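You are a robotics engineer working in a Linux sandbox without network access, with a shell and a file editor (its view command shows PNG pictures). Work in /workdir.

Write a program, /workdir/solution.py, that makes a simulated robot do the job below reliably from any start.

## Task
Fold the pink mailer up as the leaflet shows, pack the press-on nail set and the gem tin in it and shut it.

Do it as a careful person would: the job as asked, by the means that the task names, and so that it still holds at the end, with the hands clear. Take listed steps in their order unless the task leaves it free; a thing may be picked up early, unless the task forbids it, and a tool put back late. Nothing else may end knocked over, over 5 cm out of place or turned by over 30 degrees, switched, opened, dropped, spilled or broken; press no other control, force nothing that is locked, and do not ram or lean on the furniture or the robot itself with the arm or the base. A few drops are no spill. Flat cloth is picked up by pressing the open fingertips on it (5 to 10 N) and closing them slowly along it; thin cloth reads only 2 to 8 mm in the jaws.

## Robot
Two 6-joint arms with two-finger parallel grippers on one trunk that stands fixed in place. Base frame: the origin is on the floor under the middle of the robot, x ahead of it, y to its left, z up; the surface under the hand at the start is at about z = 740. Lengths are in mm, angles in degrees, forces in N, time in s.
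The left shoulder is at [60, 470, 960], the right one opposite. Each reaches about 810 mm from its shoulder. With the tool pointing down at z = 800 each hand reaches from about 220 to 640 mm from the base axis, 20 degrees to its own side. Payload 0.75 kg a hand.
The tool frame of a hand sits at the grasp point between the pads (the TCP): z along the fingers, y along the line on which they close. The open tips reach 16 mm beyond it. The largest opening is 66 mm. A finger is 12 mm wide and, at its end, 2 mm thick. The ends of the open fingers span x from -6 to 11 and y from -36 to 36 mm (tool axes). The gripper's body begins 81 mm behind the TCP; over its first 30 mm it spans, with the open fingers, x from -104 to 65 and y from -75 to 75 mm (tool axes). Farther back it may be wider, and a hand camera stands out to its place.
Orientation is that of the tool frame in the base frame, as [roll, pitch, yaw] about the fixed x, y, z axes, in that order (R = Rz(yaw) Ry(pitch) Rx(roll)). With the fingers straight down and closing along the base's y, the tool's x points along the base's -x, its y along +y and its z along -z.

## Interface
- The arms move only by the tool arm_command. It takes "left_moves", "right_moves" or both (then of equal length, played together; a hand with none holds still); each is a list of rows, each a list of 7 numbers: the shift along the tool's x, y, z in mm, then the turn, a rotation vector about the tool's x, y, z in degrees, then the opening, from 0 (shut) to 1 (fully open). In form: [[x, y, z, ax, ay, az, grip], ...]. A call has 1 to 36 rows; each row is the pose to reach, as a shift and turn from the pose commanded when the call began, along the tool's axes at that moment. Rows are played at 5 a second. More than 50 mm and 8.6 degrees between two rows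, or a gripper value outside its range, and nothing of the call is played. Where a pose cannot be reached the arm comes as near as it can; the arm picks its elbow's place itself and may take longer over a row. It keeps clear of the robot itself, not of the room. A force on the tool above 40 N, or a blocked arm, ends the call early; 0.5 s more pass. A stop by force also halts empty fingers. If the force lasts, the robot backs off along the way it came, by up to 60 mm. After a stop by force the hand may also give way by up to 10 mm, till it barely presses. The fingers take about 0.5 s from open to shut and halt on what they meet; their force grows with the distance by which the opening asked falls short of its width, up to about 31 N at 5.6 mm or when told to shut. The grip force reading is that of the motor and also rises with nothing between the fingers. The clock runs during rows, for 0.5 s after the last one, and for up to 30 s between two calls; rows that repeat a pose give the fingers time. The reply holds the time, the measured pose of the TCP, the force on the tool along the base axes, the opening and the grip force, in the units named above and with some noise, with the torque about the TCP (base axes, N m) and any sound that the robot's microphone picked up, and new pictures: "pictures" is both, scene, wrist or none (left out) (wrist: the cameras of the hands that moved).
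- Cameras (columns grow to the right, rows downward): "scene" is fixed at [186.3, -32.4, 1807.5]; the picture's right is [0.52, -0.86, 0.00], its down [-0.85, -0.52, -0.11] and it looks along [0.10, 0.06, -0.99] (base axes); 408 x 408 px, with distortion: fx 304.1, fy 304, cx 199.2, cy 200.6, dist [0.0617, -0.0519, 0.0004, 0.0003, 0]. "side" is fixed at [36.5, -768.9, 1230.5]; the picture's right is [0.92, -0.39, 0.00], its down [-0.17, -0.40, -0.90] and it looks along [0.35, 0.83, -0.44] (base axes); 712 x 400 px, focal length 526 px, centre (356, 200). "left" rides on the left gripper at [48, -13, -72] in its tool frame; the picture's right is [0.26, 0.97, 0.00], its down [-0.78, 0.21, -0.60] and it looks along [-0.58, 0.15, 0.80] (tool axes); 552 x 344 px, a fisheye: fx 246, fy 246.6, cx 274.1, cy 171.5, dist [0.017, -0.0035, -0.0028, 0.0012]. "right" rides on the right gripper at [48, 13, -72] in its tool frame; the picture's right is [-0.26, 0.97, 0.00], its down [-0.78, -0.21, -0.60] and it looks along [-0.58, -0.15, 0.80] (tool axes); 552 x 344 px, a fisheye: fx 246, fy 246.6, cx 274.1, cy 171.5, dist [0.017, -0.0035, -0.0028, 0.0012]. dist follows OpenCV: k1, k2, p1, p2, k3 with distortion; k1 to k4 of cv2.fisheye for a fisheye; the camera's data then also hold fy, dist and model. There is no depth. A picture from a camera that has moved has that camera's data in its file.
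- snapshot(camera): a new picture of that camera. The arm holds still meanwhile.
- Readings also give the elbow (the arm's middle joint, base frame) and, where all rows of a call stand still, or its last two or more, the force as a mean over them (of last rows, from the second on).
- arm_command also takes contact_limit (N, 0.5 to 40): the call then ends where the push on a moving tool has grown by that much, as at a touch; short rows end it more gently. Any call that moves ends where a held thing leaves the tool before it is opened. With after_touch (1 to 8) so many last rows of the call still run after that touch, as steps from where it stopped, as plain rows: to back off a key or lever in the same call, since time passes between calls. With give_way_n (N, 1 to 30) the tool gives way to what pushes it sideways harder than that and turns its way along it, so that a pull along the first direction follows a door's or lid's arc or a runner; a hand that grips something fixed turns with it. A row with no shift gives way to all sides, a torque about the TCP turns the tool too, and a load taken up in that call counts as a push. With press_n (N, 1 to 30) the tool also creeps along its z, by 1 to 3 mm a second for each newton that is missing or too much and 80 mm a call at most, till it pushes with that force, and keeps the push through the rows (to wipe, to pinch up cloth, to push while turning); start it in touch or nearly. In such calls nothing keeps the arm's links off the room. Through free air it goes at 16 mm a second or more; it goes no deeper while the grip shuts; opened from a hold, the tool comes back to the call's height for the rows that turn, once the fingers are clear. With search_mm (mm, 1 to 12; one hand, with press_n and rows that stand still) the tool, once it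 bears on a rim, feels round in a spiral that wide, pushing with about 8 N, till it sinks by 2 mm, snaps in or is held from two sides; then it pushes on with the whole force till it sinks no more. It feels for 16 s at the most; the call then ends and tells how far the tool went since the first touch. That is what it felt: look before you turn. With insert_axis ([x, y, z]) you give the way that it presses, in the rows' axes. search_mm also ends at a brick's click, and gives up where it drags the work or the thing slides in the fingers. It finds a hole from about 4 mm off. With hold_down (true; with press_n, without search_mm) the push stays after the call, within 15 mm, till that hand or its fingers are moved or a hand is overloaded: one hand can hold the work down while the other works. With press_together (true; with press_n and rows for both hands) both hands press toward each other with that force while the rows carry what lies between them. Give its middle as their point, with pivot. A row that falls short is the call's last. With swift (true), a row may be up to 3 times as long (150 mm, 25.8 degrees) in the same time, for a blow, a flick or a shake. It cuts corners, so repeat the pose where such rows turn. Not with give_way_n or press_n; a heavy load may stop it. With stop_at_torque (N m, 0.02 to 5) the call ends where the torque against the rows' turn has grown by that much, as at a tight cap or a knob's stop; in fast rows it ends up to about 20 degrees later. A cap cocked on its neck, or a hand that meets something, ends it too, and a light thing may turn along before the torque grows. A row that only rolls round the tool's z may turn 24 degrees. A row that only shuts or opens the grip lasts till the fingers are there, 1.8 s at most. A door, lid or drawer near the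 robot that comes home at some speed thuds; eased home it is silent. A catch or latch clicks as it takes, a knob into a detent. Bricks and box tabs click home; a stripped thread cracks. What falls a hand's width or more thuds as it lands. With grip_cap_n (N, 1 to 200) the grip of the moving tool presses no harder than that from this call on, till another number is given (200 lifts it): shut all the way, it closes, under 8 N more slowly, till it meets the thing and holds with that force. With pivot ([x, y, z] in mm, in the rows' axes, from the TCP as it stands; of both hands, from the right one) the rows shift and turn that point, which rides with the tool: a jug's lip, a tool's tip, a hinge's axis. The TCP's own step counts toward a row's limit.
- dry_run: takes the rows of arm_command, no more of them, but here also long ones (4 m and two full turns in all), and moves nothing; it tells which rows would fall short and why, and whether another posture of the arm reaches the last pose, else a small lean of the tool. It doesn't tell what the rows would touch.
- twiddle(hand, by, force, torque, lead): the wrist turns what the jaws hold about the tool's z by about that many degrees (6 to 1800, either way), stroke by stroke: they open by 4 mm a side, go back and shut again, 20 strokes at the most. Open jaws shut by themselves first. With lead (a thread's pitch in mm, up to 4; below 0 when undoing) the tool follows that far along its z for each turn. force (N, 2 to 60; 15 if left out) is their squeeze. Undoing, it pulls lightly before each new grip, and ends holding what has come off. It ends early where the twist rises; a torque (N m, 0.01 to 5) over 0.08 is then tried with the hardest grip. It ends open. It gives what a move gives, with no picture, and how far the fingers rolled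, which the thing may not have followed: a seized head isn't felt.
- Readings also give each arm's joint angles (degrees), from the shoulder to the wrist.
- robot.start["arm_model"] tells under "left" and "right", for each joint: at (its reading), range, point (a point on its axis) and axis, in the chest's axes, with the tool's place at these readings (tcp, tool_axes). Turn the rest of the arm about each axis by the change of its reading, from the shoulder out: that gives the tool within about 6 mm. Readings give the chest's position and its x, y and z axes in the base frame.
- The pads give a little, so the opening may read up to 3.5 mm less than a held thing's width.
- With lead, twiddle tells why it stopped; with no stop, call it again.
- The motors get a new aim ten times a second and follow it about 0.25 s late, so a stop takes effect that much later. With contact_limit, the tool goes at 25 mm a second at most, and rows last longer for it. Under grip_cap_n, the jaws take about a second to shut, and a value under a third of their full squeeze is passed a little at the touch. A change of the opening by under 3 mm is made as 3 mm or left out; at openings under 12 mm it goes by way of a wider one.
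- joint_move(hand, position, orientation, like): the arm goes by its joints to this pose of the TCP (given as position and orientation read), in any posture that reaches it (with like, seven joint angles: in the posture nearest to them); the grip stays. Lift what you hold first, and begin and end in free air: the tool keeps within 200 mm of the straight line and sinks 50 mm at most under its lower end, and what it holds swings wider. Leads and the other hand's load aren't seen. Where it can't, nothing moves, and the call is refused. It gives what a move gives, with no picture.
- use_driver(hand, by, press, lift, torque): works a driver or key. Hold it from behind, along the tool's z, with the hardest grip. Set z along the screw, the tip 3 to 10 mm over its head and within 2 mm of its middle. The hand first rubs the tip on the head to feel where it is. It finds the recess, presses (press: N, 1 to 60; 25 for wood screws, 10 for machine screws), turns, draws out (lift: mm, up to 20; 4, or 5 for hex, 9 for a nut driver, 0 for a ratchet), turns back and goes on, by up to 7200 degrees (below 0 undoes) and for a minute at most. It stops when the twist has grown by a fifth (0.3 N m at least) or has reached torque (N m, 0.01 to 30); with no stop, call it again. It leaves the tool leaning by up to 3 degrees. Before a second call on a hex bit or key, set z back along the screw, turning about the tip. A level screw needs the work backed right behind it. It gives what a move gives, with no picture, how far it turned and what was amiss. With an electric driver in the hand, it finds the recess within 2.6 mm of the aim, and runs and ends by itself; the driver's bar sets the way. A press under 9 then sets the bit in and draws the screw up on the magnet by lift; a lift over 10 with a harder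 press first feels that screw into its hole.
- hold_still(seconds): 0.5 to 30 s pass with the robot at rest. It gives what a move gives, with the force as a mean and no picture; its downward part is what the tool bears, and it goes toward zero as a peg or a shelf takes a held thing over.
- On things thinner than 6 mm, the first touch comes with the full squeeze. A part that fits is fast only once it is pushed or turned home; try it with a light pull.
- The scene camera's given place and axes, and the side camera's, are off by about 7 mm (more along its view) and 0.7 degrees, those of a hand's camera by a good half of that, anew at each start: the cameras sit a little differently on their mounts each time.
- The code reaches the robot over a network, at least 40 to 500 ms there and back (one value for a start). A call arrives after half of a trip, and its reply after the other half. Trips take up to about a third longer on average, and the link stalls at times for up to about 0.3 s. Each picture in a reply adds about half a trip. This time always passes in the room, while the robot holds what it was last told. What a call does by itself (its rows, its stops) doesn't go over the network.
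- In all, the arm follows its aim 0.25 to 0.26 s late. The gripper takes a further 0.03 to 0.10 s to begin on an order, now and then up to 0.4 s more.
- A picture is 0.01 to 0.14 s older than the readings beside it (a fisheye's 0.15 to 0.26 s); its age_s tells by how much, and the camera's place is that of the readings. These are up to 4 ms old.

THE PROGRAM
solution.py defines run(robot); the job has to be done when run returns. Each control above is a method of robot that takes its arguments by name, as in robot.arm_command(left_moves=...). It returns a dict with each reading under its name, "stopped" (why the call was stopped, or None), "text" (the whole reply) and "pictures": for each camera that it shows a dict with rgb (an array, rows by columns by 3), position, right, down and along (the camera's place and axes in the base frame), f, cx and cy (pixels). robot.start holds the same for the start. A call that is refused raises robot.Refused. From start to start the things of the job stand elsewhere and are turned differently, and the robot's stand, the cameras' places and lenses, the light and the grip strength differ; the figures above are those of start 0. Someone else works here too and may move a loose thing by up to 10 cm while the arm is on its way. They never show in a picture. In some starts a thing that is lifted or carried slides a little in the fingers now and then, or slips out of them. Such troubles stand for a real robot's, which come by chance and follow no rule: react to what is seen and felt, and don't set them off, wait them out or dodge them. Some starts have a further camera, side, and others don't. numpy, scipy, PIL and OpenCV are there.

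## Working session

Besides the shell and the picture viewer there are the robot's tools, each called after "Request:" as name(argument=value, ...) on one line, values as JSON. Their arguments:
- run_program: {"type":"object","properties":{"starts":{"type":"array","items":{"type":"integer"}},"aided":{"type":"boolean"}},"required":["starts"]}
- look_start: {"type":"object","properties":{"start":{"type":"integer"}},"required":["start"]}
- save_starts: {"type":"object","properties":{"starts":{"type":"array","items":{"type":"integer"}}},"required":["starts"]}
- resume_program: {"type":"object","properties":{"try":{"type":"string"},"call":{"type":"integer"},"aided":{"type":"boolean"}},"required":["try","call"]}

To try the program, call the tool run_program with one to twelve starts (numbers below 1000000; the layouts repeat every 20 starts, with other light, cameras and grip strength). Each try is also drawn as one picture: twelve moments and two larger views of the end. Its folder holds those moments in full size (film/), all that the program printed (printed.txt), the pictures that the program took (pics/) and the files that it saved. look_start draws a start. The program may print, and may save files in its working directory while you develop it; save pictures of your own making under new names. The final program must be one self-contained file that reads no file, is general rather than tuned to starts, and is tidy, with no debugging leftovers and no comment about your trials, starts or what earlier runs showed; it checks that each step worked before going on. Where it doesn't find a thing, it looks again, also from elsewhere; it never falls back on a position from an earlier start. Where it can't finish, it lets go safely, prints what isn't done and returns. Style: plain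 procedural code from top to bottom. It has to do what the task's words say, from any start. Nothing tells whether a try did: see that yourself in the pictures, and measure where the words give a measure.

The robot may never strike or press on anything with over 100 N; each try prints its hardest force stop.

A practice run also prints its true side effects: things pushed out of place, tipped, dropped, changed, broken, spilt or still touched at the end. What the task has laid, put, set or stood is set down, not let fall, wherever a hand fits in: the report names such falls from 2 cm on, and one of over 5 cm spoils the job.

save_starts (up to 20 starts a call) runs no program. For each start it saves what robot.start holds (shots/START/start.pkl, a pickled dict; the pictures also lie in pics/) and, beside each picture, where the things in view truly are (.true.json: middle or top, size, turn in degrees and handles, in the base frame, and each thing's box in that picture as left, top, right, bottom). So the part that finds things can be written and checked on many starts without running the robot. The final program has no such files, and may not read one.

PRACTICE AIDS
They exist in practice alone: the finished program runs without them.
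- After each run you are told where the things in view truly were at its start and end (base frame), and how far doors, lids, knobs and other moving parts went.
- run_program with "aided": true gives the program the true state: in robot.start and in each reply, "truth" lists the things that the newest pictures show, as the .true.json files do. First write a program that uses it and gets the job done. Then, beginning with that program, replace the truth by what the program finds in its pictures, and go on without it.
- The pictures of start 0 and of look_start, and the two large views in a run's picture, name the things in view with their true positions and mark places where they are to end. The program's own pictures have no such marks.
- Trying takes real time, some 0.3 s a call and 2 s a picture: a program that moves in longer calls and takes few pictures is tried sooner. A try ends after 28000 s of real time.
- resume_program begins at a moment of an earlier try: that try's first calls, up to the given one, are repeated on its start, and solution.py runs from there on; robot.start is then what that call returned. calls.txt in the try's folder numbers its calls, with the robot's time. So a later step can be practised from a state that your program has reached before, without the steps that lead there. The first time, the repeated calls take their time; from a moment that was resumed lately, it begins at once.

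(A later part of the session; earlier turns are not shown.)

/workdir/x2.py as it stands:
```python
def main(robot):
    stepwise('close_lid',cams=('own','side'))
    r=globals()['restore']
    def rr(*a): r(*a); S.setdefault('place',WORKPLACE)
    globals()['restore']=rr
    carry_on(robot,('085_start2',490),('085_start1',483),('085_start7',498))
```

```bash
cd /workdir; ./lgl 087
```

```text
resume 085_start2 490
490 ## shut right t=1279
495 see sr (401 1 -0)e(0.3 -0.6 -0.3) d0.01
499 w R(43 -19 210) e(-3 -1 -2) F(-17 -15 -5) | f=90 b=90 t=80 lwi=91 rwi=90 | (401 2 741) 0.0 
503 w R(39 -1 170) e(-1 -1 -2) F(4 4 4) | f=90 b=90 t=80 lwi=91 rwi=90 | (401 2 741) 0.0 
507 w R(38 -1 162) e(-0 -1 -1) F(5 5 4) | f=90 b=90 t=84 lwi=91 rwi=90 | (401 2 741) 0.0 
511 w R(34 -1 150) e(-1 -1 -4) F(2 2 5) | f=90 b=90 l=4 t=100 lwi=91 rwi=90 | (401 2 741) 0.0 
515 w R(26 -2 138) e(-2 -2 -7) F(-1 -2 3) | f=90 b=91 l=8 t=112 lwi=91 rwi=90 | (401 2 741) 0.0 
519 w R(22 -2 129) e(0 -2 -5) F(-13 -15 -1) | f=90 b=91 l=6 t=118 lwi=91 rwi=90 | (401 2 741) 0.0 
523 w R(17 -3 122) e(3 -3 -1) F(-12 -16 1) | f=90 b=91 l=10 t=120 lwi=91 rwi=90 | (401 2 741) 0.0 
524 STOP row 4 (right hand): the held thing left the tool
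527 w R(16 -4 119) e(8 -4 -5) F(-1 -1 0) | f=90 b=91 l=14 t=133 lwi=91 rwi=90 | (398 1 741) -2.0 
531 w R(11 -6 117) e(8 -6 -3) F(16 15 -2) | f=90 b=91 l=16 t=133 lwi=91 rwi=90 | (395 0 741) -4.0 
535 w R(5 -6 114) e(9 -6 -1) F(14 14 -1) | f=90 b=91 l=21 t=133 lwi=91 rwi=90 | (395 0 741) -4.0 
539 w R(-1 -6 110) e(8 -6 1) F(12 12 -1) | f=90 b=91 l=27 t=132 lwi=91 rwi=90 | (395 0 741) -4.0 
543 w R(-6 -6 105) e(8 -6 2) F(10 10 -0) | f=90 b=91 l=33 t=132 lwi=91 rwi=90 | (395 0 741) -4.0 
547 w R(-10 -6 99) e(7 -6 3) F(8 10 1) | f=90 b=91 l=39 t=132 lwi=91 rwi=90 | (395 0 741) -4.0 
551 w R(-14 -5 93) e(6 -5 4) F(7 8 1) | f=90 b=91 l=45 t=132 lwi=91 rwi=90 | (395 0 741) -4.0 
555 w R(-17 -4 88) e(6 -4 7) F(3 4 3) | f=90 b=91 l=51 t=132 lwi=91 rwi=90 | (395 0 741) -4.0 
559 w R(-29 -4 85) e(2 -4 4) F(-3 -9 2) | f=90 b=91 l=55 t=109 lwi=91 rwi=90 | (395 0 741) -4.0 
563 w R(-32 -3 85) e(7 -3 7) F(-0 -5 5) | f=90 b=91 l=50 t=93 lwi=91 rwi=90 | (394 0 741) -4.0 
567 w R(-32 -3 83) e(11 -3 15) F(0 -3 18) | f=90 b=90 l=52 t=92 lwi=91 rwi=90 | (394 0 741) -4.0 
571 w R(-31 -3 83) e(13 -3 20) F(0 -2 22) | f=90 b=90 l=54 t=92 lwi=91 rwi=90 | (394 0 741) -4.0 
575 w R(-31 -3 82) e(15 -3 25) F(-3 -9 25) | f=90 b=89 l=55 t=92 lwi=91 rwi=90 | (394 0 741) -4.0 
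579 w R(-30 -1 81) e(16 -1 30) F(-4 -11 29) | f=90 b=88 l=56 t=92 lwi=91 rwi=90 | (395 2 741) -4.0 
583 w R(-29 -1 81) e(17 -1 31) F(-3 -10 34) | f=90 b=88 l=57 t=92 lwi=91 rwi=90 | (395 3 741) -4.0 
588 w R(-29 -0 80) e(17 -0 30) F(-3 -10 24) | f=90 b=88 l=57 t=93 lwi=90 rwi=90 | (396 3 741) -4.0 
592 w R(-44 -3 79) e(11 -3 9) F(6 8 -0) | f=90 b=91 l=62 t=84 lwi=90 rwi=90 | (389 1 741) -8.0 
596 w R(-56 -61 111) e(0 -1 1) F(5 10 -2) | f=90 b=91 l=40 t=80 lwi=90 rwi=90 | (389 1 741) -8.0 
611 see slr (388 -2 -9)e(1.0 -0.6 -0.1) f=84/90 l=35/34 t=78/80 lwi=86/90 rwi=94/90 d0.02
617 see slr (388 -1 -9)e(0.8 -0.0 -0.2) lwi=84/90 rwi=94/90 d0.01
623 see slr (398 1 0)e(0.1 0.6 -0.7) lwi=81/90 rwi=94/90 d0.01
628 see sr (398 -1 0)e(0.1 -0.9 -0.7) lwi=81/90 rwi=94/90 d0.02
632 w R(-21 -12 180) e(-2 -2 -3) F(-9 -12 -2) | f=90 b=91 l=34 t=80 lwi=90 rwi=90 | (398 0 741) 1.0 
636 w R(-15 -2 137) e(1 -2 -2) F(1 1 3) | f=90 b=91 l=34 t=80 lwi=90 rwi=90 | (398 0 741) 1.0 
640 w R(-16 -2 123) e(-5 -2 -8) F(-10 -11 0) | f=90 b=91 l=35 t=85 lwi=90 rwi=90 | (398 0 741) 1.0 
644 w R(-11 -2 116) e(-4 -2 -8) F(-10 -12 1) | f=90 b=91 l=35 t=97 lwi=90 rwi=90 | (398 0 741) 1.0 
648 w R(-6 -2 111) e(-3 -2 -8) F(-12 -13 0) | f=90 b=90 l=35 t=106 lwi=90 rwi=90 | (398 0 741) 1.0 
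652 w R(-2 -1 109) e(-3 -1 -7) F(-11 -13 1) | f=90 b=90 l=36 t=113 lwi=90 rwi=90 | (398 0 741) 1.0 
656 w R(-2 -1 108) e(-4 -1 -7) F(-12 -12 2) | f=90 b=90 l=36 t=116 lwi=90 rwi=90 | (398 0 741) 1.0 
660 w R(-2 -2 108) e(2 -2 -7) F(13 16 -2) | f=90 b=90 l=37 t=125 lwi=90 rwi=90 | (398 0 741) 1.0 
664 w R(-6 -2 104) e(2 -2 -5) F(10 14 -2) | f=90 b=91 l=41 t=124 lwi=90 rwi=90 | (398 0 741) 1.0 
668 w R(-11 -2 99) e(2 -2 -4) F(10 13 -2) | f=90 b=91 l=46 t=123 lwi=90 rwi=90 | (398 0 741) 1.0 
672 w R(-15 -2 93) e(2 -2 -3) F(7 11 -1) | f=90 b=91 l=52 t=122 lwi=90 rwi=90 | (398 0 741) 1.0 
676 w R(-18 -2 87) e(3 -2 -2) F(6 9 -1) | f=90 b=91 l=56 t=122 lwi=90 rwi=90 | (398 0 741) 1.0 
680 w R(-20 -2 81) e(3 -2 -0) F(2 5 2) | f=90 b=91 l=61 t=122 lwi=90 rwi=90 | (398 0 741) 1.0 
684 w R(-28 -3 81) e(2 -3 0) F(-3 -5 4) | f=90 b=91 l=60 t=106 lwi=90 rwi=90 | (398 0 741) 1.0 
688 w R(-36 -3 77) e(4 -3 -0) F(-1 -5 1) | f=90 b=91 l=62 t=81 lwi=90 rwi=90 | (398 0 741) 1.0 
692 w R(-40 -3 66) e(3 -3 -3) F(1 2 6) | f=90 b=91 l=74 t=80 lwi=90 rwi=90 | (398 0 741) 1.0 
696 w R(-41 -4 61) e(3 -4 -2) F(3 1 6) | f=90 b=91 l=78 t=79 lwi=90 rwi=90 | (398 0 741) 1.0 
700 w R(-42 -3 56) e(3 -3 -1) F(2 2 7) | f=90 b=91 l=82 t=69 lwi=90 rwi=90 | (398 0 741) 1.0 
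704 w R(-43 -3 53) e(3 -3 2) F(-1 -1 11) | f=91 b=91 l=84 t=62 lwi=90 rwi=90 | (398 0 741) 1.0 
708 w R(-43 -3 52) e(3 -3 1) F(1 1 17) | f=91 b=91 l=86 t=53 lwi=90 rwi=90 | (398 0 741) 1.0 
713 w R(-43 -3 51) e(3 -3 1) F(-2 -4 8) | f=91 b=91 l=86 t=49 lwi=90 rwi=90 | (398 0 741) 1.0 
717 w R(-51 -3 69) e(5 -3 -2) F(6 11 -3) | f=91 b=91 l=73 t=64 lwi=90 rwi=90 | (398 0 741) 1.0 
721 w R(-54 -61 109) e(1 -1 -1) F(5 10 -4) | f=91 b=91 l=53 t=64 lwi=90 rwi=90 | (398 0 741) 1.0 
726 see slr (399 0 0)e(0.6 0.0 -0.7) f=87/91 l=54/53 t=63/64 lwi=120/90 rwi=124/90 d0.02
732 see slr (398 0 0)e(0.4 0.4 -0.8) f=87/91 lwi=120/90 rwi=124/90 d0.02
737 see sr (398 -1 0)e(0.4 -1.1 -0.7) f=87/91 lwi=120/90 rwi=124/90 d0.02
741 w R(-60 -11 158) e(-1 -2 -3) F(-5 -10 1) | f=91 b=91 l=53 t=64 lwi=90 rwi=90 | (398 0 741) 1.0 
745 w R(-41 -2 119) e(2 -2 -2) F(-4 -11 0) | f=91 b=91 l=53 t=64 lwi=90 rwi=90 | (398 0 741) 1.0 
749 w R(-37 -2 109) e(1 -2 -4) F(-5 -10 2) | f=91 b=91 l=53 t=70 lwi=90 rwi=90 | (398 0 741) 1.0 
753 w R(-31 -2 99) e(-2 -2 -8) F(-8 -10 1) | f=91 b=91 l=54 t=85 lwi=90 rwi=90 | (398 0 741) 1.0 
757 w R(-26 -3 95) e(-6 -3 -8) F(-7 -10 1) | f=91 b=90 l=55 t=92 lwi=90 rwi=90 | (398 0 741) 1.0 
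761 w R(-18 -2 94) e(-6 -2 -8) F(-9 -12 0) | f=91 b=90 l=52 t=105 lwi=90 rwi=90 | (398 0 741) 1.0 
765 w R(-13 -2 97) e(-5 -2 -8) F(-11 -13 2) | f=91 b=89 l=49 t=109 lwi=90 rwi=90 | (398 0 741) 1.0 
769 w R(-13 -2 95) e(0 -2 -8) F(8 12 -1) | f=91 b=90 l=52 t=120 lwi=90 rwi=90 | (398 0 741) 1.0 
773 w R(-16 -2 92) e(1 -2 -6) F(8 13 -3) | f=91 b=90 l=55 t=118 lwi=90 rwi=90 | (398 0 741) 1.0 
777 w R(-19 -2 87) e(0 -2 -5) F(7 12 -2) | f=91 b=90 l=59 t=117 lwi=90 rwi=90 | (398 0 741) 1.0 
781 w R(-21 -2 82) e(0 -2 -4) F(6 11 -3) | f=91 b=90 l=63 t=117 lwi=90 rwi=90 | (398 0 741) 1.0 
785 w R(-23 -2 79) e(0 -2 -3) F(1 6 -0) | f=91 b=90 l=65 t=116 lwi=90 rwi=90 | (398 0 741) 1.0 
789 w R(-33 -2 78) e(-2 -2 -2) F(-5 -8 0) | f=90 b=90 l=66 t=105 lwi=90 rwi=90 | (398 0 741) 1.0 
793 w R(-40 -2 76) e(-0 -2 -1) F(-6 -9 1) | f=90 b=90 l=67 t=104 lwi=90 rwi=90 | (398 0 741) 1.0 
797 w R(-42 -3 64) e(1 -3 -4) F(0 -1 4) | f=90 b=90 l=78 t=100 lwi=90 rwi=90 | (398 0 741) 1.0 
801 w R(-44 -5 58) e(1 -5 -5) F(-1 1 5) | f=90 b=90 l=82 t=97 lwi=90 rwi=90 | (398 0 741) 1.0 
805 w R(-44 -4 54) e(2 -4 -3) F(2 2 6) | f=90 b=90 l=85 t=94 lwi=90 rwi=90 | (398 0 741) 1.0 
809 w R(-44 -4 49) e(2 -4 -3) F(1 1 6) | f=90 b=90 l=90 t=89 lwi=90 rwi=90 | (398 0 741) 1.0 
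813 w R(-45 -4 46) e(1 -4 -4) F(0 1 14) | f=89 b=91 l=92 t=88 lwi=90 rwi=90 | (399 0 741) 1.0 
818 w R(-45 -4 46) e(1 -4 -4) F(-0 -2 4) | f=89 b=91 l=92 t=88 lwi=90 rwi=90 | (399 0 741) 1.0 
822 w R(-55 -3 66) e(1 -3 -5) F(6 11 -4) | f=89 b=91 l=92 t=88 lwi=90 rwi=90 | (399 0 741) 1.0 
826 w R(-53 -60 109) e(3 -0 -1) F(5 10 -3) | f=89 b=91 l=91 t=88 lwi=90 rwi=90 | (399 0 741) 1.0 
831 see slr (399 -0 0)e(-0.2 -0.3 -0.7) l=93/91 t=83/88 lwi=96/90 rwi=100/90 d0.01
PRINT The mailer is folded, packed and shut.
```

```bash
cd /workdir && wc -l src/*.py dev.py x2.py && cat src/f_fold.py
```

```text
  213 src/a_core.py
  223 src/b_see.py
  198 src/c_move.py
  144 src/d_prep.py
  131 src/e_items.py
  479 src/f_fold.py
   63 src/g_run.py
  127 dev.py
    6 x2.py
 1584 total
# ---------------------------------------------------------------- holding the mailer down

def hold(hand, aim, push, height=110):
    travel(hand, shifted(aim, -10 * (fold('back') > 60), 0, 22), height)
    move(hand, [aim, dict(aim, force=V(0, 0, -push))], 10)
    if abs(TABLE + tip_height(hand) - aim['p'][2]) > 10:
        raise Stopped('the holding hand missed its place')


def release(hand, out=0, up=60):
    aim, x = S['aim'][hand], -10 * (fold('back') > 60)
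    move(hand, [slowly(shifted(aim), 4), shifted(aim, x, 0, 20), shifted(aim, x, out * SIDE[hand], up)], 20)


def hold_card(hand, x, y, R, push):
    hold(hand, at((x, y * SIDE[hand], 4), R), push)


def hold_floor(hand):
    hold_card(hand, 15, 32, lean(hand, 30, 0), 22)


def look_level(holder, **expected):
    """Looks with the floor held down, as the half-creased blank may rock over onto its lid."""
    hold_floor(holder)
    look(OTHER[holder], **expected)
    release(holder, 60)


def hold_inside(hand):
    hold_card(hand, 10, 28, Ry(-16) @ lean(hand, 17, 180), 22)


def hold_flap(hand):
    hold_card(hand, -22, 136, lean(hand, 42, 0), 22)


def over_wall(hand, tilt):
    return Ry(-19) @ lean(hand, tilt, 180)


def on_wall(hand, z, gap):
    """Both fingers laid across the top of the side wall."""
    R = lean(hand, 61, 82, 82)
    return at(V(0, 85 * SIDE[hand], z) - R @ V(9.3, 0, -15), R, gap)


def flank_on(name, folds, point, overhang, R, off, finger=(-1, 0, 0)):
    """Where a fingertip is when its finger lies behind a panel that reaches overhang up the finger."""
    p, normal = on(name, folds, (*point, 0))
    which = np.sign(R[:, 1] @ finger)
    depth = max(normal @ R @ V(x, y, -up) for up in (0, overhang) for y in (0, which * (4 + 0.375 * up))
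                for x in (-5 - 0.49 * up, 5 + 0.29 * up))
    return p - normal * (depth + off), normal


def catch_edge(hand, edge, push, lift, attempt, height):
    """Sets a fingertip on the table beside an edge, presses its pad on the edge and starts it upward."""
    out = 7 + 2 * attempt
    travel(hand, edge(0, out=out, up=14), height)
    move(hand, [edge(0, out=out, up=-5, lift=-7)], 4)
    level = tip_height(hand)
    against(hand, [dict(edge(0, push=push + 1, up=level - 2, lift=-2), rows=6, stuck=True),
                   slowly(edge(0, push=push, up=level + 4, lift=lift), 9)], 6, 0.5)
    return level


# ---------------------------------------------------------------- the front and the back wall

def lever_up(hand, attempt):
    """Lifts the blank by its front edge about the back crease."""
    def edge(angle, out=0, push=0, up=0, lift=0):
        p = V(51.5, 30 * SIDE[hand], 1.5 + up) + Ry(angle) @ V(-162.5 - out, 0, -0.5)
        return at(p, Ry(-9) @ lean(hand, 0, -90), 66, Ry(angle) @ V(push, 0, lift), (-1, 0, 0))

    push = 10 + attempt
    level = catch_edge(hand, edge, push, 1.5, attempt, 60)
    against(hand, [edge(angle, 0, push, level, 1.5) for angle in [*range(3, 30, 2), *range(32, 54, 3)]], 9, 0.5)
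    against(hand, [edge(44, 0, 4), edge(36, 0, 2), edge(28), edge(22, 20), edge(28, 25)], 12, 0.5)


def slant():
    """The angle of the back wall and the lid, taken as one flat board."""
    return fold('back') + 0.6 * fold('lid')


def behind_lid(hand, back, front=0, off=0, push=0, reach=170, way=1):
    """Shut fingers behind the lid, or with way -1 before it, reach from the back crease; front turns it all about
    the front crease."""
    total = front + back
    depth = way * (ramp(total, (10, 25.5), (50, 17.5), (90, 11.5), (120, 6.5), (135, 2.5)) + off) - 1.5
    p, normal = on('back', {'back': back}, (51.5 + reach, SIDE[hand] * ramp(total, (100, 58), (130, 50)), -depth))
    crease = PANELS['front'][1]
    R = lean(hand, ramp(total, (20, 57), (60, 62), (100, 62), (135, 30)), 90, 90 + way * ramp(total, (50, 0), (120, 12)))
    return at(crease + Ry(-front) @ (p - crease), R, 0, Ry(-front) @ normal * push * way)


def get_behind_lid(hand, way=1):
    aim = behind_lid(hand, slant() - way * 0.07 * fold('back'), off=4, way=way)
    travel(hand, shifted(aim, y=85 * SIDE[hand]), 100)
    move(hand, [aim], 15)


def leave_lid(hand, aims):
    move(hand, aims + [shifted(aims[-1], y=100 * SIDE[hand])], 25)


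def behind_front(hand, angle, push=0, force=0, out=0):
    """The near fingertip's pad behind the front wall."""
    back = ramp(angle, (50, 12), (140, 10))
    R, t = frames({'front': angle})['front']
    edge = R @ V(-111, SIDE[hand] * ramp(angle, (50, 30), (110, 45)), 0) + t
    down = Ry(-back) @ V(0, 0, -1) if angle < 90 - back else R[:, 0]
    return at(edge + down * ramp(angle, (30, 7.5), (60, 13.5), (140, 13.5), (152, 10)) - V(out, 0, 0),
              Ry(-back) @ lean(hand, ramp(angle, (40, 0), (110, 22)), -90), ramp(angle, (70, 66), (100, 40)),
              R @ V(push, 0, force), (-1, 0, 0))


def bear_down(hand, push, top):
    """Goes on bending a wall that lies far over, as far as top or a safe force, and lets the crease set."""
    for angle in range(149, top + 1, 3):
        against(hand, [slowly(push(angle), 2)], 6, 0.5)
        if np.linalg.norm(S['reply'][hand + '_force']) > 30:
            break
    dwell(12)
    return angle


def push_front(hand, top):
    """Bends the front wall toward top and lets it spring back."""
    def push(angle):
        force = ramp(angle, (10, 1), (14, 3), (140, 3.5), (146, 4), (152, 8), (164, 10)) if top > 120 else 1
        return behind_front(hand, angle, ramp(angle, (25, 6), (55, 0)), force)

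    first = max(10, fold('front') - 4)
    travel(hand, behind_front(hand, first, out=14), 110)
    against(hand, [slowly(push(first), 5), *map(push, sweep(first, min(top, 146), 4))], 6, 0.5)
    if top > 146:
        top = bear_down(hand, push, top)
    last = behind_front(hand, 70, out=12)
    against(hand, [behind_front(hand, angle) for angle in sweep(top - 12, 75, 10)] + [last, shifted(last, z=50)], 15, 0.5)


def overbend_back(hand, top):
    """Bends the back wall over the floor, the fingers moving down the lid toward the crease."""
    def push(angle):
        reach = ramp(angle, (110, 170), (120, 160), (128, 120), (134, 85), (138, 68), (146, 64))
        aim = behind_lid(hand, angle, push=max(160 / reach, ramp(angle, (138, 0), (146, 9), (153, 12), (160, 13))),
                         reach=reach)
        return dict(aim, force=aim['force'] - Rz(fold('yaw')) @ V(2 * (angle > 140), 0, 0))

    get_behind_lid(hand)
    move(hand, [push(angle) for angle in [*sweep(fold('back'), 110, 7), 120, 128, 134, 138]], 17)
    move(hand, [push(146)], 6)
    bear_down(hand, push, top)
    leave_lid(hand, [behind_lid(hand, angle, reach=reach) for angle, reach in
                     ((150, 64), (138, 68), (128, 120), (118, 160), (100, 170), (75, 170))])


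def start_creases(lid_hand):
    """Bends both cross creases a little, so that a finger gets under the lid and under the front wall."""
    front_hand = OTHER[lid_hand]
    for attempt in attempts(lambda: fold('back') > 10, 'the back crease does not bend'):
        hold_card(lid_hand, 78, 30, lean(lid_hand, 28, 0), 22)
        look(front_hand)
        lever_up(front_hand, attempt)
        release(lid_hand, 60)
        look_level(lid_hand, back=16, front=0)
    for attempt in attempts(lambda: fold('front') > 8, 'the front crease does not bend'):
        hold_card(front_hand, -78, 30, Ry(-8) @ lean(front_hand, 25, 90), 20)
        look(lid_hand)
        back, top = fold('back'), 58 + 6 * attempt
        get_behind_lid(lid_hand)
        move(lid_hand, [behind_lid(lid_hand, back, angle, push=1) for angle in sweep(4, top, 4)], 20)
        leave_lid(lid_hand, [behind_lid(lid_hand, back, angle) for angle in sweep(top - 8, 6, 8)])
        release(front_hand, 60)
        look_level(lid_hand, back=18, front=14)


def raise_front(hand):
    hold_floor(OTHER[hand])
    look(hand)
    for attempt in attempts(lambda: fold('front') > 91, 'the front wall does not stay up', lambda: fold('front') > 80):
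        push_front(hand, 164 + 3 * attempt)
        look(hand, front=89, left_front_ear=-20, right_front_ear=-20)
    release(OTHER[hand], 60, 100)


def raise_back(hand):
    holder = OTHER[hand]
    for _ in attempts(lambda: fold('back') > 33, 'the back wall does not rise'):
        hold_card(holder, -8, 30, Ry(-8) @ lean(holder, 22, 180), 20)
        look(hand)
        get_behind_lid(hand)
        move(hand, [behind_lid(hand, angle, push=1) for angle in sweep(fold('back'), 106, 6)], 20)
        leave_lid(hand, [behind_lid(hand, angle) for angle in sweep(96, 36, 8)])
        look(hand, back=44, lid=3)
        release(holder, 0, 100)
    hold_flap(holder)
    look(hand)
    for attempt in attempts(lambda: fold('back') > 90, 'the back wall does not stay up', lambda: fold('back') > 80):
        overbend_back(hand, 155 + 3 * attempt)
        look(hand, back=92, front=72, left_back_ear=-30, right_back_ear=-30)
    release(holder, 60)


def nudge_lid(hand, beyond):
    way = 1 if slant() < 89 else -1
    top = 89 + way * beyond
    get_behind_lid(hand, way)
    move(hand, [behind_lid(hand, angle, push=0.5, way=way) for angle in sweep(slant() - way * 4, top, 3)], 20)
    leave_lid(hand, [behind_lid(hand, top - way * 7, way=way)])


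def square_front(hand):
    """Pinches the front wall, which sets it parallel to the pads."""
    astride = at((-51.5, 15 * SIDE[hand], 14), Ry(-1.5) @ lean(hand, 15, -90), 66)
    travel(hand, astride, 90)
    move(hand, [slowly(dict(astride, gap=0), 6), slowly(dict(astride, gap=0), 4), slowly(astride, 4), shifted(astride, z=80)])


def stand_upright(hand):
    """Rights the front and the back wall. If they lean out, the ears block the side walls; if they lean in, the
    front wall's top edge and the lid's wings do."""
    hold_flap(OTHER[hand])
    look(hand)
    for attempt in attempts(lambda: 87.3 < slant() < 91, 'the back wall is not upright', lambda: 85 < slant() < 92):
        nudge_lid(hand, 1 + attempt)
        look(hand, back=89, lid=0)
    for _ in attempts(lambda: fold('front') > 62, 'the front wall leans out'):
        push_front(hand, 96)
        look(hand, front=89)
    square_front(hand)
    look(hand, front=89)
    release(OTHER[hand], 60)


# ---------------------------------------------------------------- the ears and the side walls

def behind_ear(hand, wall, angle, off=0, push=0):
    """Shut fingers on the outside of an ear. They start low, or the wall would lean in and jam the ear's corner."""
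    way = 1 if wall == 'back' else -1
    heading = 90 + way * ramp(angle, (-40, 8), (0, 6), (60, -4), (165, -18), (178, -23))
    R = lean(hand, ramp(angle, (30, 46), (80, 55), (115, 55), (150, 48)), 90 + 90 * way, heading)
    depth = ramp(angle, (-40, 21), (0, 11), (30, 7), (60, 5), (90, 3), (120, 4), (165, 5)) + off
    point = way * ramp(angle, (30, 65), (70, 78), (110, 78), (150, 66)), 122 * SIDE[hand], -depth
    p, normal = on(f'{hand} {wall} ear', {wall: max(fold(wall), 80), f'{hand} {wall} ear': angle}, point)
    return at((*p[:2], max(p[2], 14)), R, 0, normal * push)


def fold_ears(hand):
    hold_inside(OTHER[hand])
    look(hand)
    for wall in ('back', 'front'):
        name = f'{hand} {wall} ear'
        for _ in attempts(lambda: fold(name) > 75, f'the {name} does not stay in'):
            first = -41 if wall == 'back' else -33
            start = behind_ear(hand, wall, first, ramp(fold(wall), (55, 30), (80, 8)))
            travel(hand, backed(start, 45), 90)
            move(hand, [start], 15)
            move(hand, [behind_ear(hand, wall, angle, push=1.1) for angle in sweep(first, 165, 9)]
                 + [slowly(behind_ear(hand, wall, 180, push=2), 3)])
            dwell(4)
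            aims = [behind_ear(hand, wall, angle) for angle in range(165, 80, -15)]
            move(hand, aims + [backed(aims[-1], 60)])
            look(hand, ahead=55 if wall == 'front' else -55, **{name: 96, wall: 72})
    release(OTHER[hand], 0, 110)
    look(*HANDS)


def lift_flap(hand, attempt):
    """Raises a side flap by its edge, then gets a fingertip under it and bends it up to stay raised."""
    s = SIDE[hand]

    def finger(angle, radius, tilt, up=0, push=0, lift=0):
        p = V(-15, 88.3, 1 + up) + Rx(angle) @ V(0, radius, 0)
        return at(p * V(1, s, 1), lean(hand, tilt, 0), ramp(angle, (50, 66), (90, 45)),
                  Rx(angle) @ V(0, -push, lift) * V(1, s, 1), (0, s, 0))

    def edge(angle, out=0, push=0, up=0, lift=0):
        return finger(angle, 123.7 + out, 9, up, push, lift)

    def under(angle, lift=0):
        return finger(angle, ramp(angle, (3, 110), (7, 101), (17, 97)), ramp(angle, (50, 45), (90, 35)), lift=lift)

    if fold(hand + ' outer wall') + fold(hand + ' hem') < 8:
        push = 9 + attempt
        level = catch_edge(hand, edge, push, 1, attempt, 90)
        against(hand, [edge(angle, 0, push, level, 1.5) for angle in range(4, 45, 3)], 7, 0.5)
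        move(hand, [edge(34, -4), edge(24, 3), edge(14, 13), finger(6, 135, 45)], 20)
    else:
        travel(hand, finger(6, 135, 45), 120)
    against(hand, [finger(3, 124, 45), under(3), under(7)] + [under(angle, 1) for angle in sweep(17, 92, 9)], 12, 0.5)
    move(hand, [under(75), under(55), under(38), backed(under(38), 90)])


def roll_over(hand):
    """Stands the raised flap up, folds it over the ears and pinches its inner wall against the outer one."""
    s, outer, hem, clicks = SIDE[hand], hand + ' outer wall', hand + ' hem', S['clicks']

    def astride(angle, bend, along, inward=0, down=0, wider=30, off=0):
        """One finger behind the outer wall, the other on the inner wall, so far along it from its crease."""
        folds, R = {outer: angle, hem: bend}, over_wall(hand, ramp(bend, (20, 12), (45, 18), (54, 18), (72, 3)))
        p = flank_on(hand + ' inner wall', folds, (ramp(bend, (45, 2), (72, 7)), s * (154.1 + along)),
                     (58 - along) * (bend < 45), R, off, (0, -s, 0))[0]
        gap = (90 + 62 * cs(angle)[0] + wider - s * p[1]) / abs(R[1, 1])
        return at(p, R, np.clip(gap, 0, 66), (0, -s * inward, -down), (0, -s, 0))

    def pinch(z, gap, push=0):
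        return at((7, s * 89, z), over_wall(hand, 0), gap, (0, 0, -push), (0, s, 0))

    first, bent = np.clip(fold(outer) - 3, 15, 60), np.clip(fold(hem), 0, 50)
    start = astride(first, bent, 24, off=10)
    travel(hand, shifted(start, y=35 * s), 135)
    move(hand, [start] + [astride(angle, bent + 4, 24, 1.5) for angle in sweep(first, 90, 9)], 15)

    # The crease that yields first takes nearly all the bend. A push close to the creases makes it the upper one.
    stroke = (14, 14, 6, 3), (20, 11, 9, 7), (28, 12, 6, 6), (36, 17, 4, 4), (45, 24, 2, 3), (54, 30, 1, 2)
    move(hand, [astride(90, *step) for step in stroke if step[0] > bent], 4)
    move(hand, [slowly(astride(90, 54, 30, 0, 2, 0), 4), astride(90, 63, 36, 0, 2, 0), astride(90, 72, 42, 0, 2, 0)], 6)
    for _ in range(TRIES):
        move(hand, [slowly(pinch(24, 26), 3), slowly(pinch(24, 7), 6), slowly(pinch(24, 7), 2)])
        move(hand, [slowly(pinch(20, 7, 12), 4), slowly(pinch(12, 7, 14), 5)])
        dwell(3)
        move(hand, [slowly(pinch(14, 7), 2), slowly(pinch(16, 22), 3)])
        if S['clicks'] > clicks:
            break
    opened = shifted(pinch(16, 60), y=25 * s)
    move(hand, [slowly(opened, 4), shifted(opened, z=95), shifted(opened, 0, 110 * s, 105)])


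def settle(**folds):
    """Takes folds that are locked out of the measuring."""
    folds = {name.replace('_', ' '): angle for name, angle in folds.items()}
    S['fit'].update(folds)
    S['bent'] = [name for name in S['bent'] if name not in folds]


def fold_side(hand):
    """Makes one double side wall and presses its tab home."""
    holder = OTHER[hand]
    outer, hem = hand + ' outer wall', hand + ' hem'
    second = fold(f'{holder} outer wall') > 80
    if not second and fold(outer) < 80:
        stand_upright(hand)
    if fold(outer) < 22:
        hold_inside(holder)
        look(hand)
        for attempt in attempts(lambda: fold(outer) > 22, f'the {hand} flap does not rise'):
            lift_flap(hand, attempt)
            look(hand, **{outer: 34, hem: 14})
        release(holder, 0, 130)
    if second:
        hold(holder, on_wall(holder, 61.5, 40), 12, 120)
    else:
        hold(holder, at((10, -95 * SIDE[hand], 4), over_wall(holder, -1), 66), 20, 120)
    look(hand, **{outer: fold(outer), hem: fold(hem)})
    clicks = S['clicks']
    for _ in attempts(lambda: fold(outer) > 80, f'the {hand} wall does not stay folded'):
        roll_over(hand)
        look(hand, **{outer: 90, hem: 90})
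    for attempt in range(TRIES):
        hold(hand, on_wall(hand, 61.5, 40), 13 + 4 * attempt, 120)
        release(hand, 60, 50)
        if S['clicks'] > clicks:
            break
    release(holder, 0, 90)
    look(*HANDS, **{outer: 90, hem: 90})
    if fold(outer) < 80:
        raise Stopped(f'the {hand} wall sprang open')
    settle(**{outer: 90, hem: 90, f'{hand} front ear': 90, f'{hand} back ear': 90})


# ---------------------------------------------------------------- the lid

def bend_against_lid(hand, bend, top, away):
    """Folds a flap of the lid to top, closing the fingers on it and the lid, and lets it spring back."""
    start = bend(0, off=8)
    travel(hand, backed(start, away), 120)
    move(hand, [start], 15)
    against(hand, [bend(angle, True) for angle in [*sweep(0, top, 11), top]], 10, 0.95)
    dwell(6)
    last = bend(0.5 * top, off=12)
    against(hand, [bend(angle) for angle in sweep(top - 18, 0.53 * top, 18)] + [last, backed(last, away + 10)], 20, 0.95)


def fold_tuck(hand):
    holder = OTHER[hand]

    def bend(angle, pushing=False, off=0):
        back = ramp(angle, (0, 5), (30, 26), (60, 38), (90, 34), (135, 12))
        reach = ramp(angle, (40, 35), (90, 40))
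        R = Ry(-back) @ lean(hand, ramp(angle, (0, 36), (50, 15), (90, 15), (135, 30)), 90)
        p, normal = flank_on('tuck', dict(UPRIGHT, tuck=angle), (210 + reach, -22 * SIDE[hand]), (53 - reach) * 1.25, R, off)
        p[0] -= pushing * ramp(angle, (0, 0), (20, 6), (60, 6), (100, 0))
        gap = np.clip((ramp(angle, (122, 63), (132, 55)) - p[0]) / cs(back)[0], 0, 66) * ramp(angle, (30, 0), (70, 1))
        return at(p, R, gap, pushing * normal * ramp(angle, (0, 1), (10, 5), (110, 5), (130, 2)), (-1, 0, 0))

    pinch = at((51.5, 48 * SIDE[holder], 124), lean(holder, 72, -90), 40)
    travel(holder, backed(pinch, 110), 120)
    move(holder, [pinch, slowly(dict(pinch, gap=0), 5)], 15)
    look(hand)
    for attempt in attempts(lambda: fold('tuck') > 62, 'the tuck flap does not stay folded'):
        bend_against_lid(hand, bend, 135 + 4 * attempt, 50)
        move(hand, [shifted(S['aim'][hand], y=190 * SIDE[hand])])
        look(hand, tuck=74, lid=0)
    move(holder, [slowly(pinch, 3), backed(pinch, 140)], 20)
    look(*HANDS)


def fold_wing(hand):
    holder, name = OTHER[hand], hand + ' wing'

    def bend(angle, pushing=False, off=0):
        heading = ramp(angle, (0, 88), (30, 68), (60, 60), (90, 64), (130, 84))
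        reach = ramp(angle, (40, 31), (120, 37))
        R = lean(hand, 58, -90, heading)
        p, normal = flank_on(name, {**UPRIGHT, name: angle}, (155.7, SIDE[hand] * (77 + reach)), (50 - reach) * 1.15, R, off)
        p[0] -= pushing * ramp(angle, (0, 0), (20, 5), (60, 4), (100, 0))
        gap = np.clip((ramp(angle, (116, 64), (134, 55)) - p[0]) / cs(heading)[1], 0, 66) * ramp(angle, (30, 0), (70, 1))
        return at(p, R, gap, pushing * normal * ramp(angle, (0, 1), (10, 3), (110, 3), (130, 0)), (-1, 0, 0))

    R = lean(holder, 58, -90)
    rest = at(V(-14, 87 * SIDE[holder], 61.5) - R @ V(-10.9, 0, -12), R, 44)
    travel(holder, shifted(rest, 0, 80 * SIDE[holder], 25), 90)
    hold(holder, rest, 18, 0)
    look(hand)
    for attempt in attempts(lambda: fold(name) > 85, f'the {name} does not stay folded', lambda: fold(name) > 80):
        bend_against_lid(hand, bend, 158 + 3 * attempt, 80)
        look(hand, **{name: 86, 'lid': 0})
    release(holder, 100, 40)
    look(*HANDS)


def close_lid(hand):
    """Takes the lid's front edge between the fingertips, leads the tuck flap in and presses the lid down."""
    def lead(lid, tuck, push=0, off=0, behind=0):
        """One fingertip on the tuck flap, the other on the lid or so far behind it."""
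        folds, back = dict(UPRIGHT, lid=lid, tuck=tuck), Ry(-max(lid - 31.5, -8))
        across, down, along = back[:, 0], -back[:, 2], frames(folds)['lid'][0][:, 0]
        near, edge = on('tuck', folds, (243, 0, -off))[0], on('lid', folds, (210, 0, 0))[0]
        far = edge + along * ((near - edge) @ down) / (along @ down)
        gap = max((far - near) @ across, (edge - near) @ across) + behind
        return at(near, back @ lean(hand, ramp(lid, (0, 25), (25, 12)), 90), min(66, gap), (0, 0, -push), (-1, 0, 0))

    def press(lid, push, back=20, gap=66):
        p, normal = on('lid', dict(UPRIGHT, lid=lid), (177, 0, -0.5))
        return at(p, Ry(-back) @ lean(hand, 12, 90), gap, normal * push, (1, 0, 0))

    tucked = fold('lid') > 62 and fold('tuck') > 88
    first = np.clip(fold('lid'), 0, 75 if tucked else 55)
    start = backed(press(first, 0), 12) if tucked else lead(first, fold('tuck'), off=9, behind=12)
    travel(hand, backed(start, 45), 200 - first)
    move(hand, [start], 15)
    if not tucked:
        gripped = np.clip(first, 24, 46)
        bending = ((0, 0, 2), (0.1, 0.35, 4), (0.3, 0.65, 4), (0.6, 0.9, 3), (1, 1, 3))
        move(hand, [lead(first + u * (gripped - first), fold('tuck') + v * (117 - fold('tuck')), push, behind=12)
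                    for u, v, push in bending] + [slowly(lead(gripped, 117, 1), 4)]
             + [lead(lid, 117, 1) for lid in sweep(gripped + 5, 64, 6)]
             + [slowly(press(65, 3, 24, 50), 4), slowly(press(67, 3), 3)], 8)
    move(hand, [press(lid, 3) for lid in (75, 80, 85, 90)] + [slowly(press(91, 12), 4)], 7)
    dwell(25)
    release(hand, 60)


def shut(hand):
    holder = OTHER[hand]
    hold(holder, at((-15, 84 * SIDE[holder], 62), lean(holder, 50, 0)), 15, 90)
    look(hand)
    close_lid(hand)
    release(holder, 60)
    look(*HANDS, lid=90, tuck=89, left_wing=91, right_wing=91)
    if fold('lid') < 83 or fold('tuck') < 78:
        raise Stopped('the lid sprang open')
    if min(fold('left wing'), fold('right wing')) < 60:
        raise Unfinished('a wing of the lid sticks out')
```

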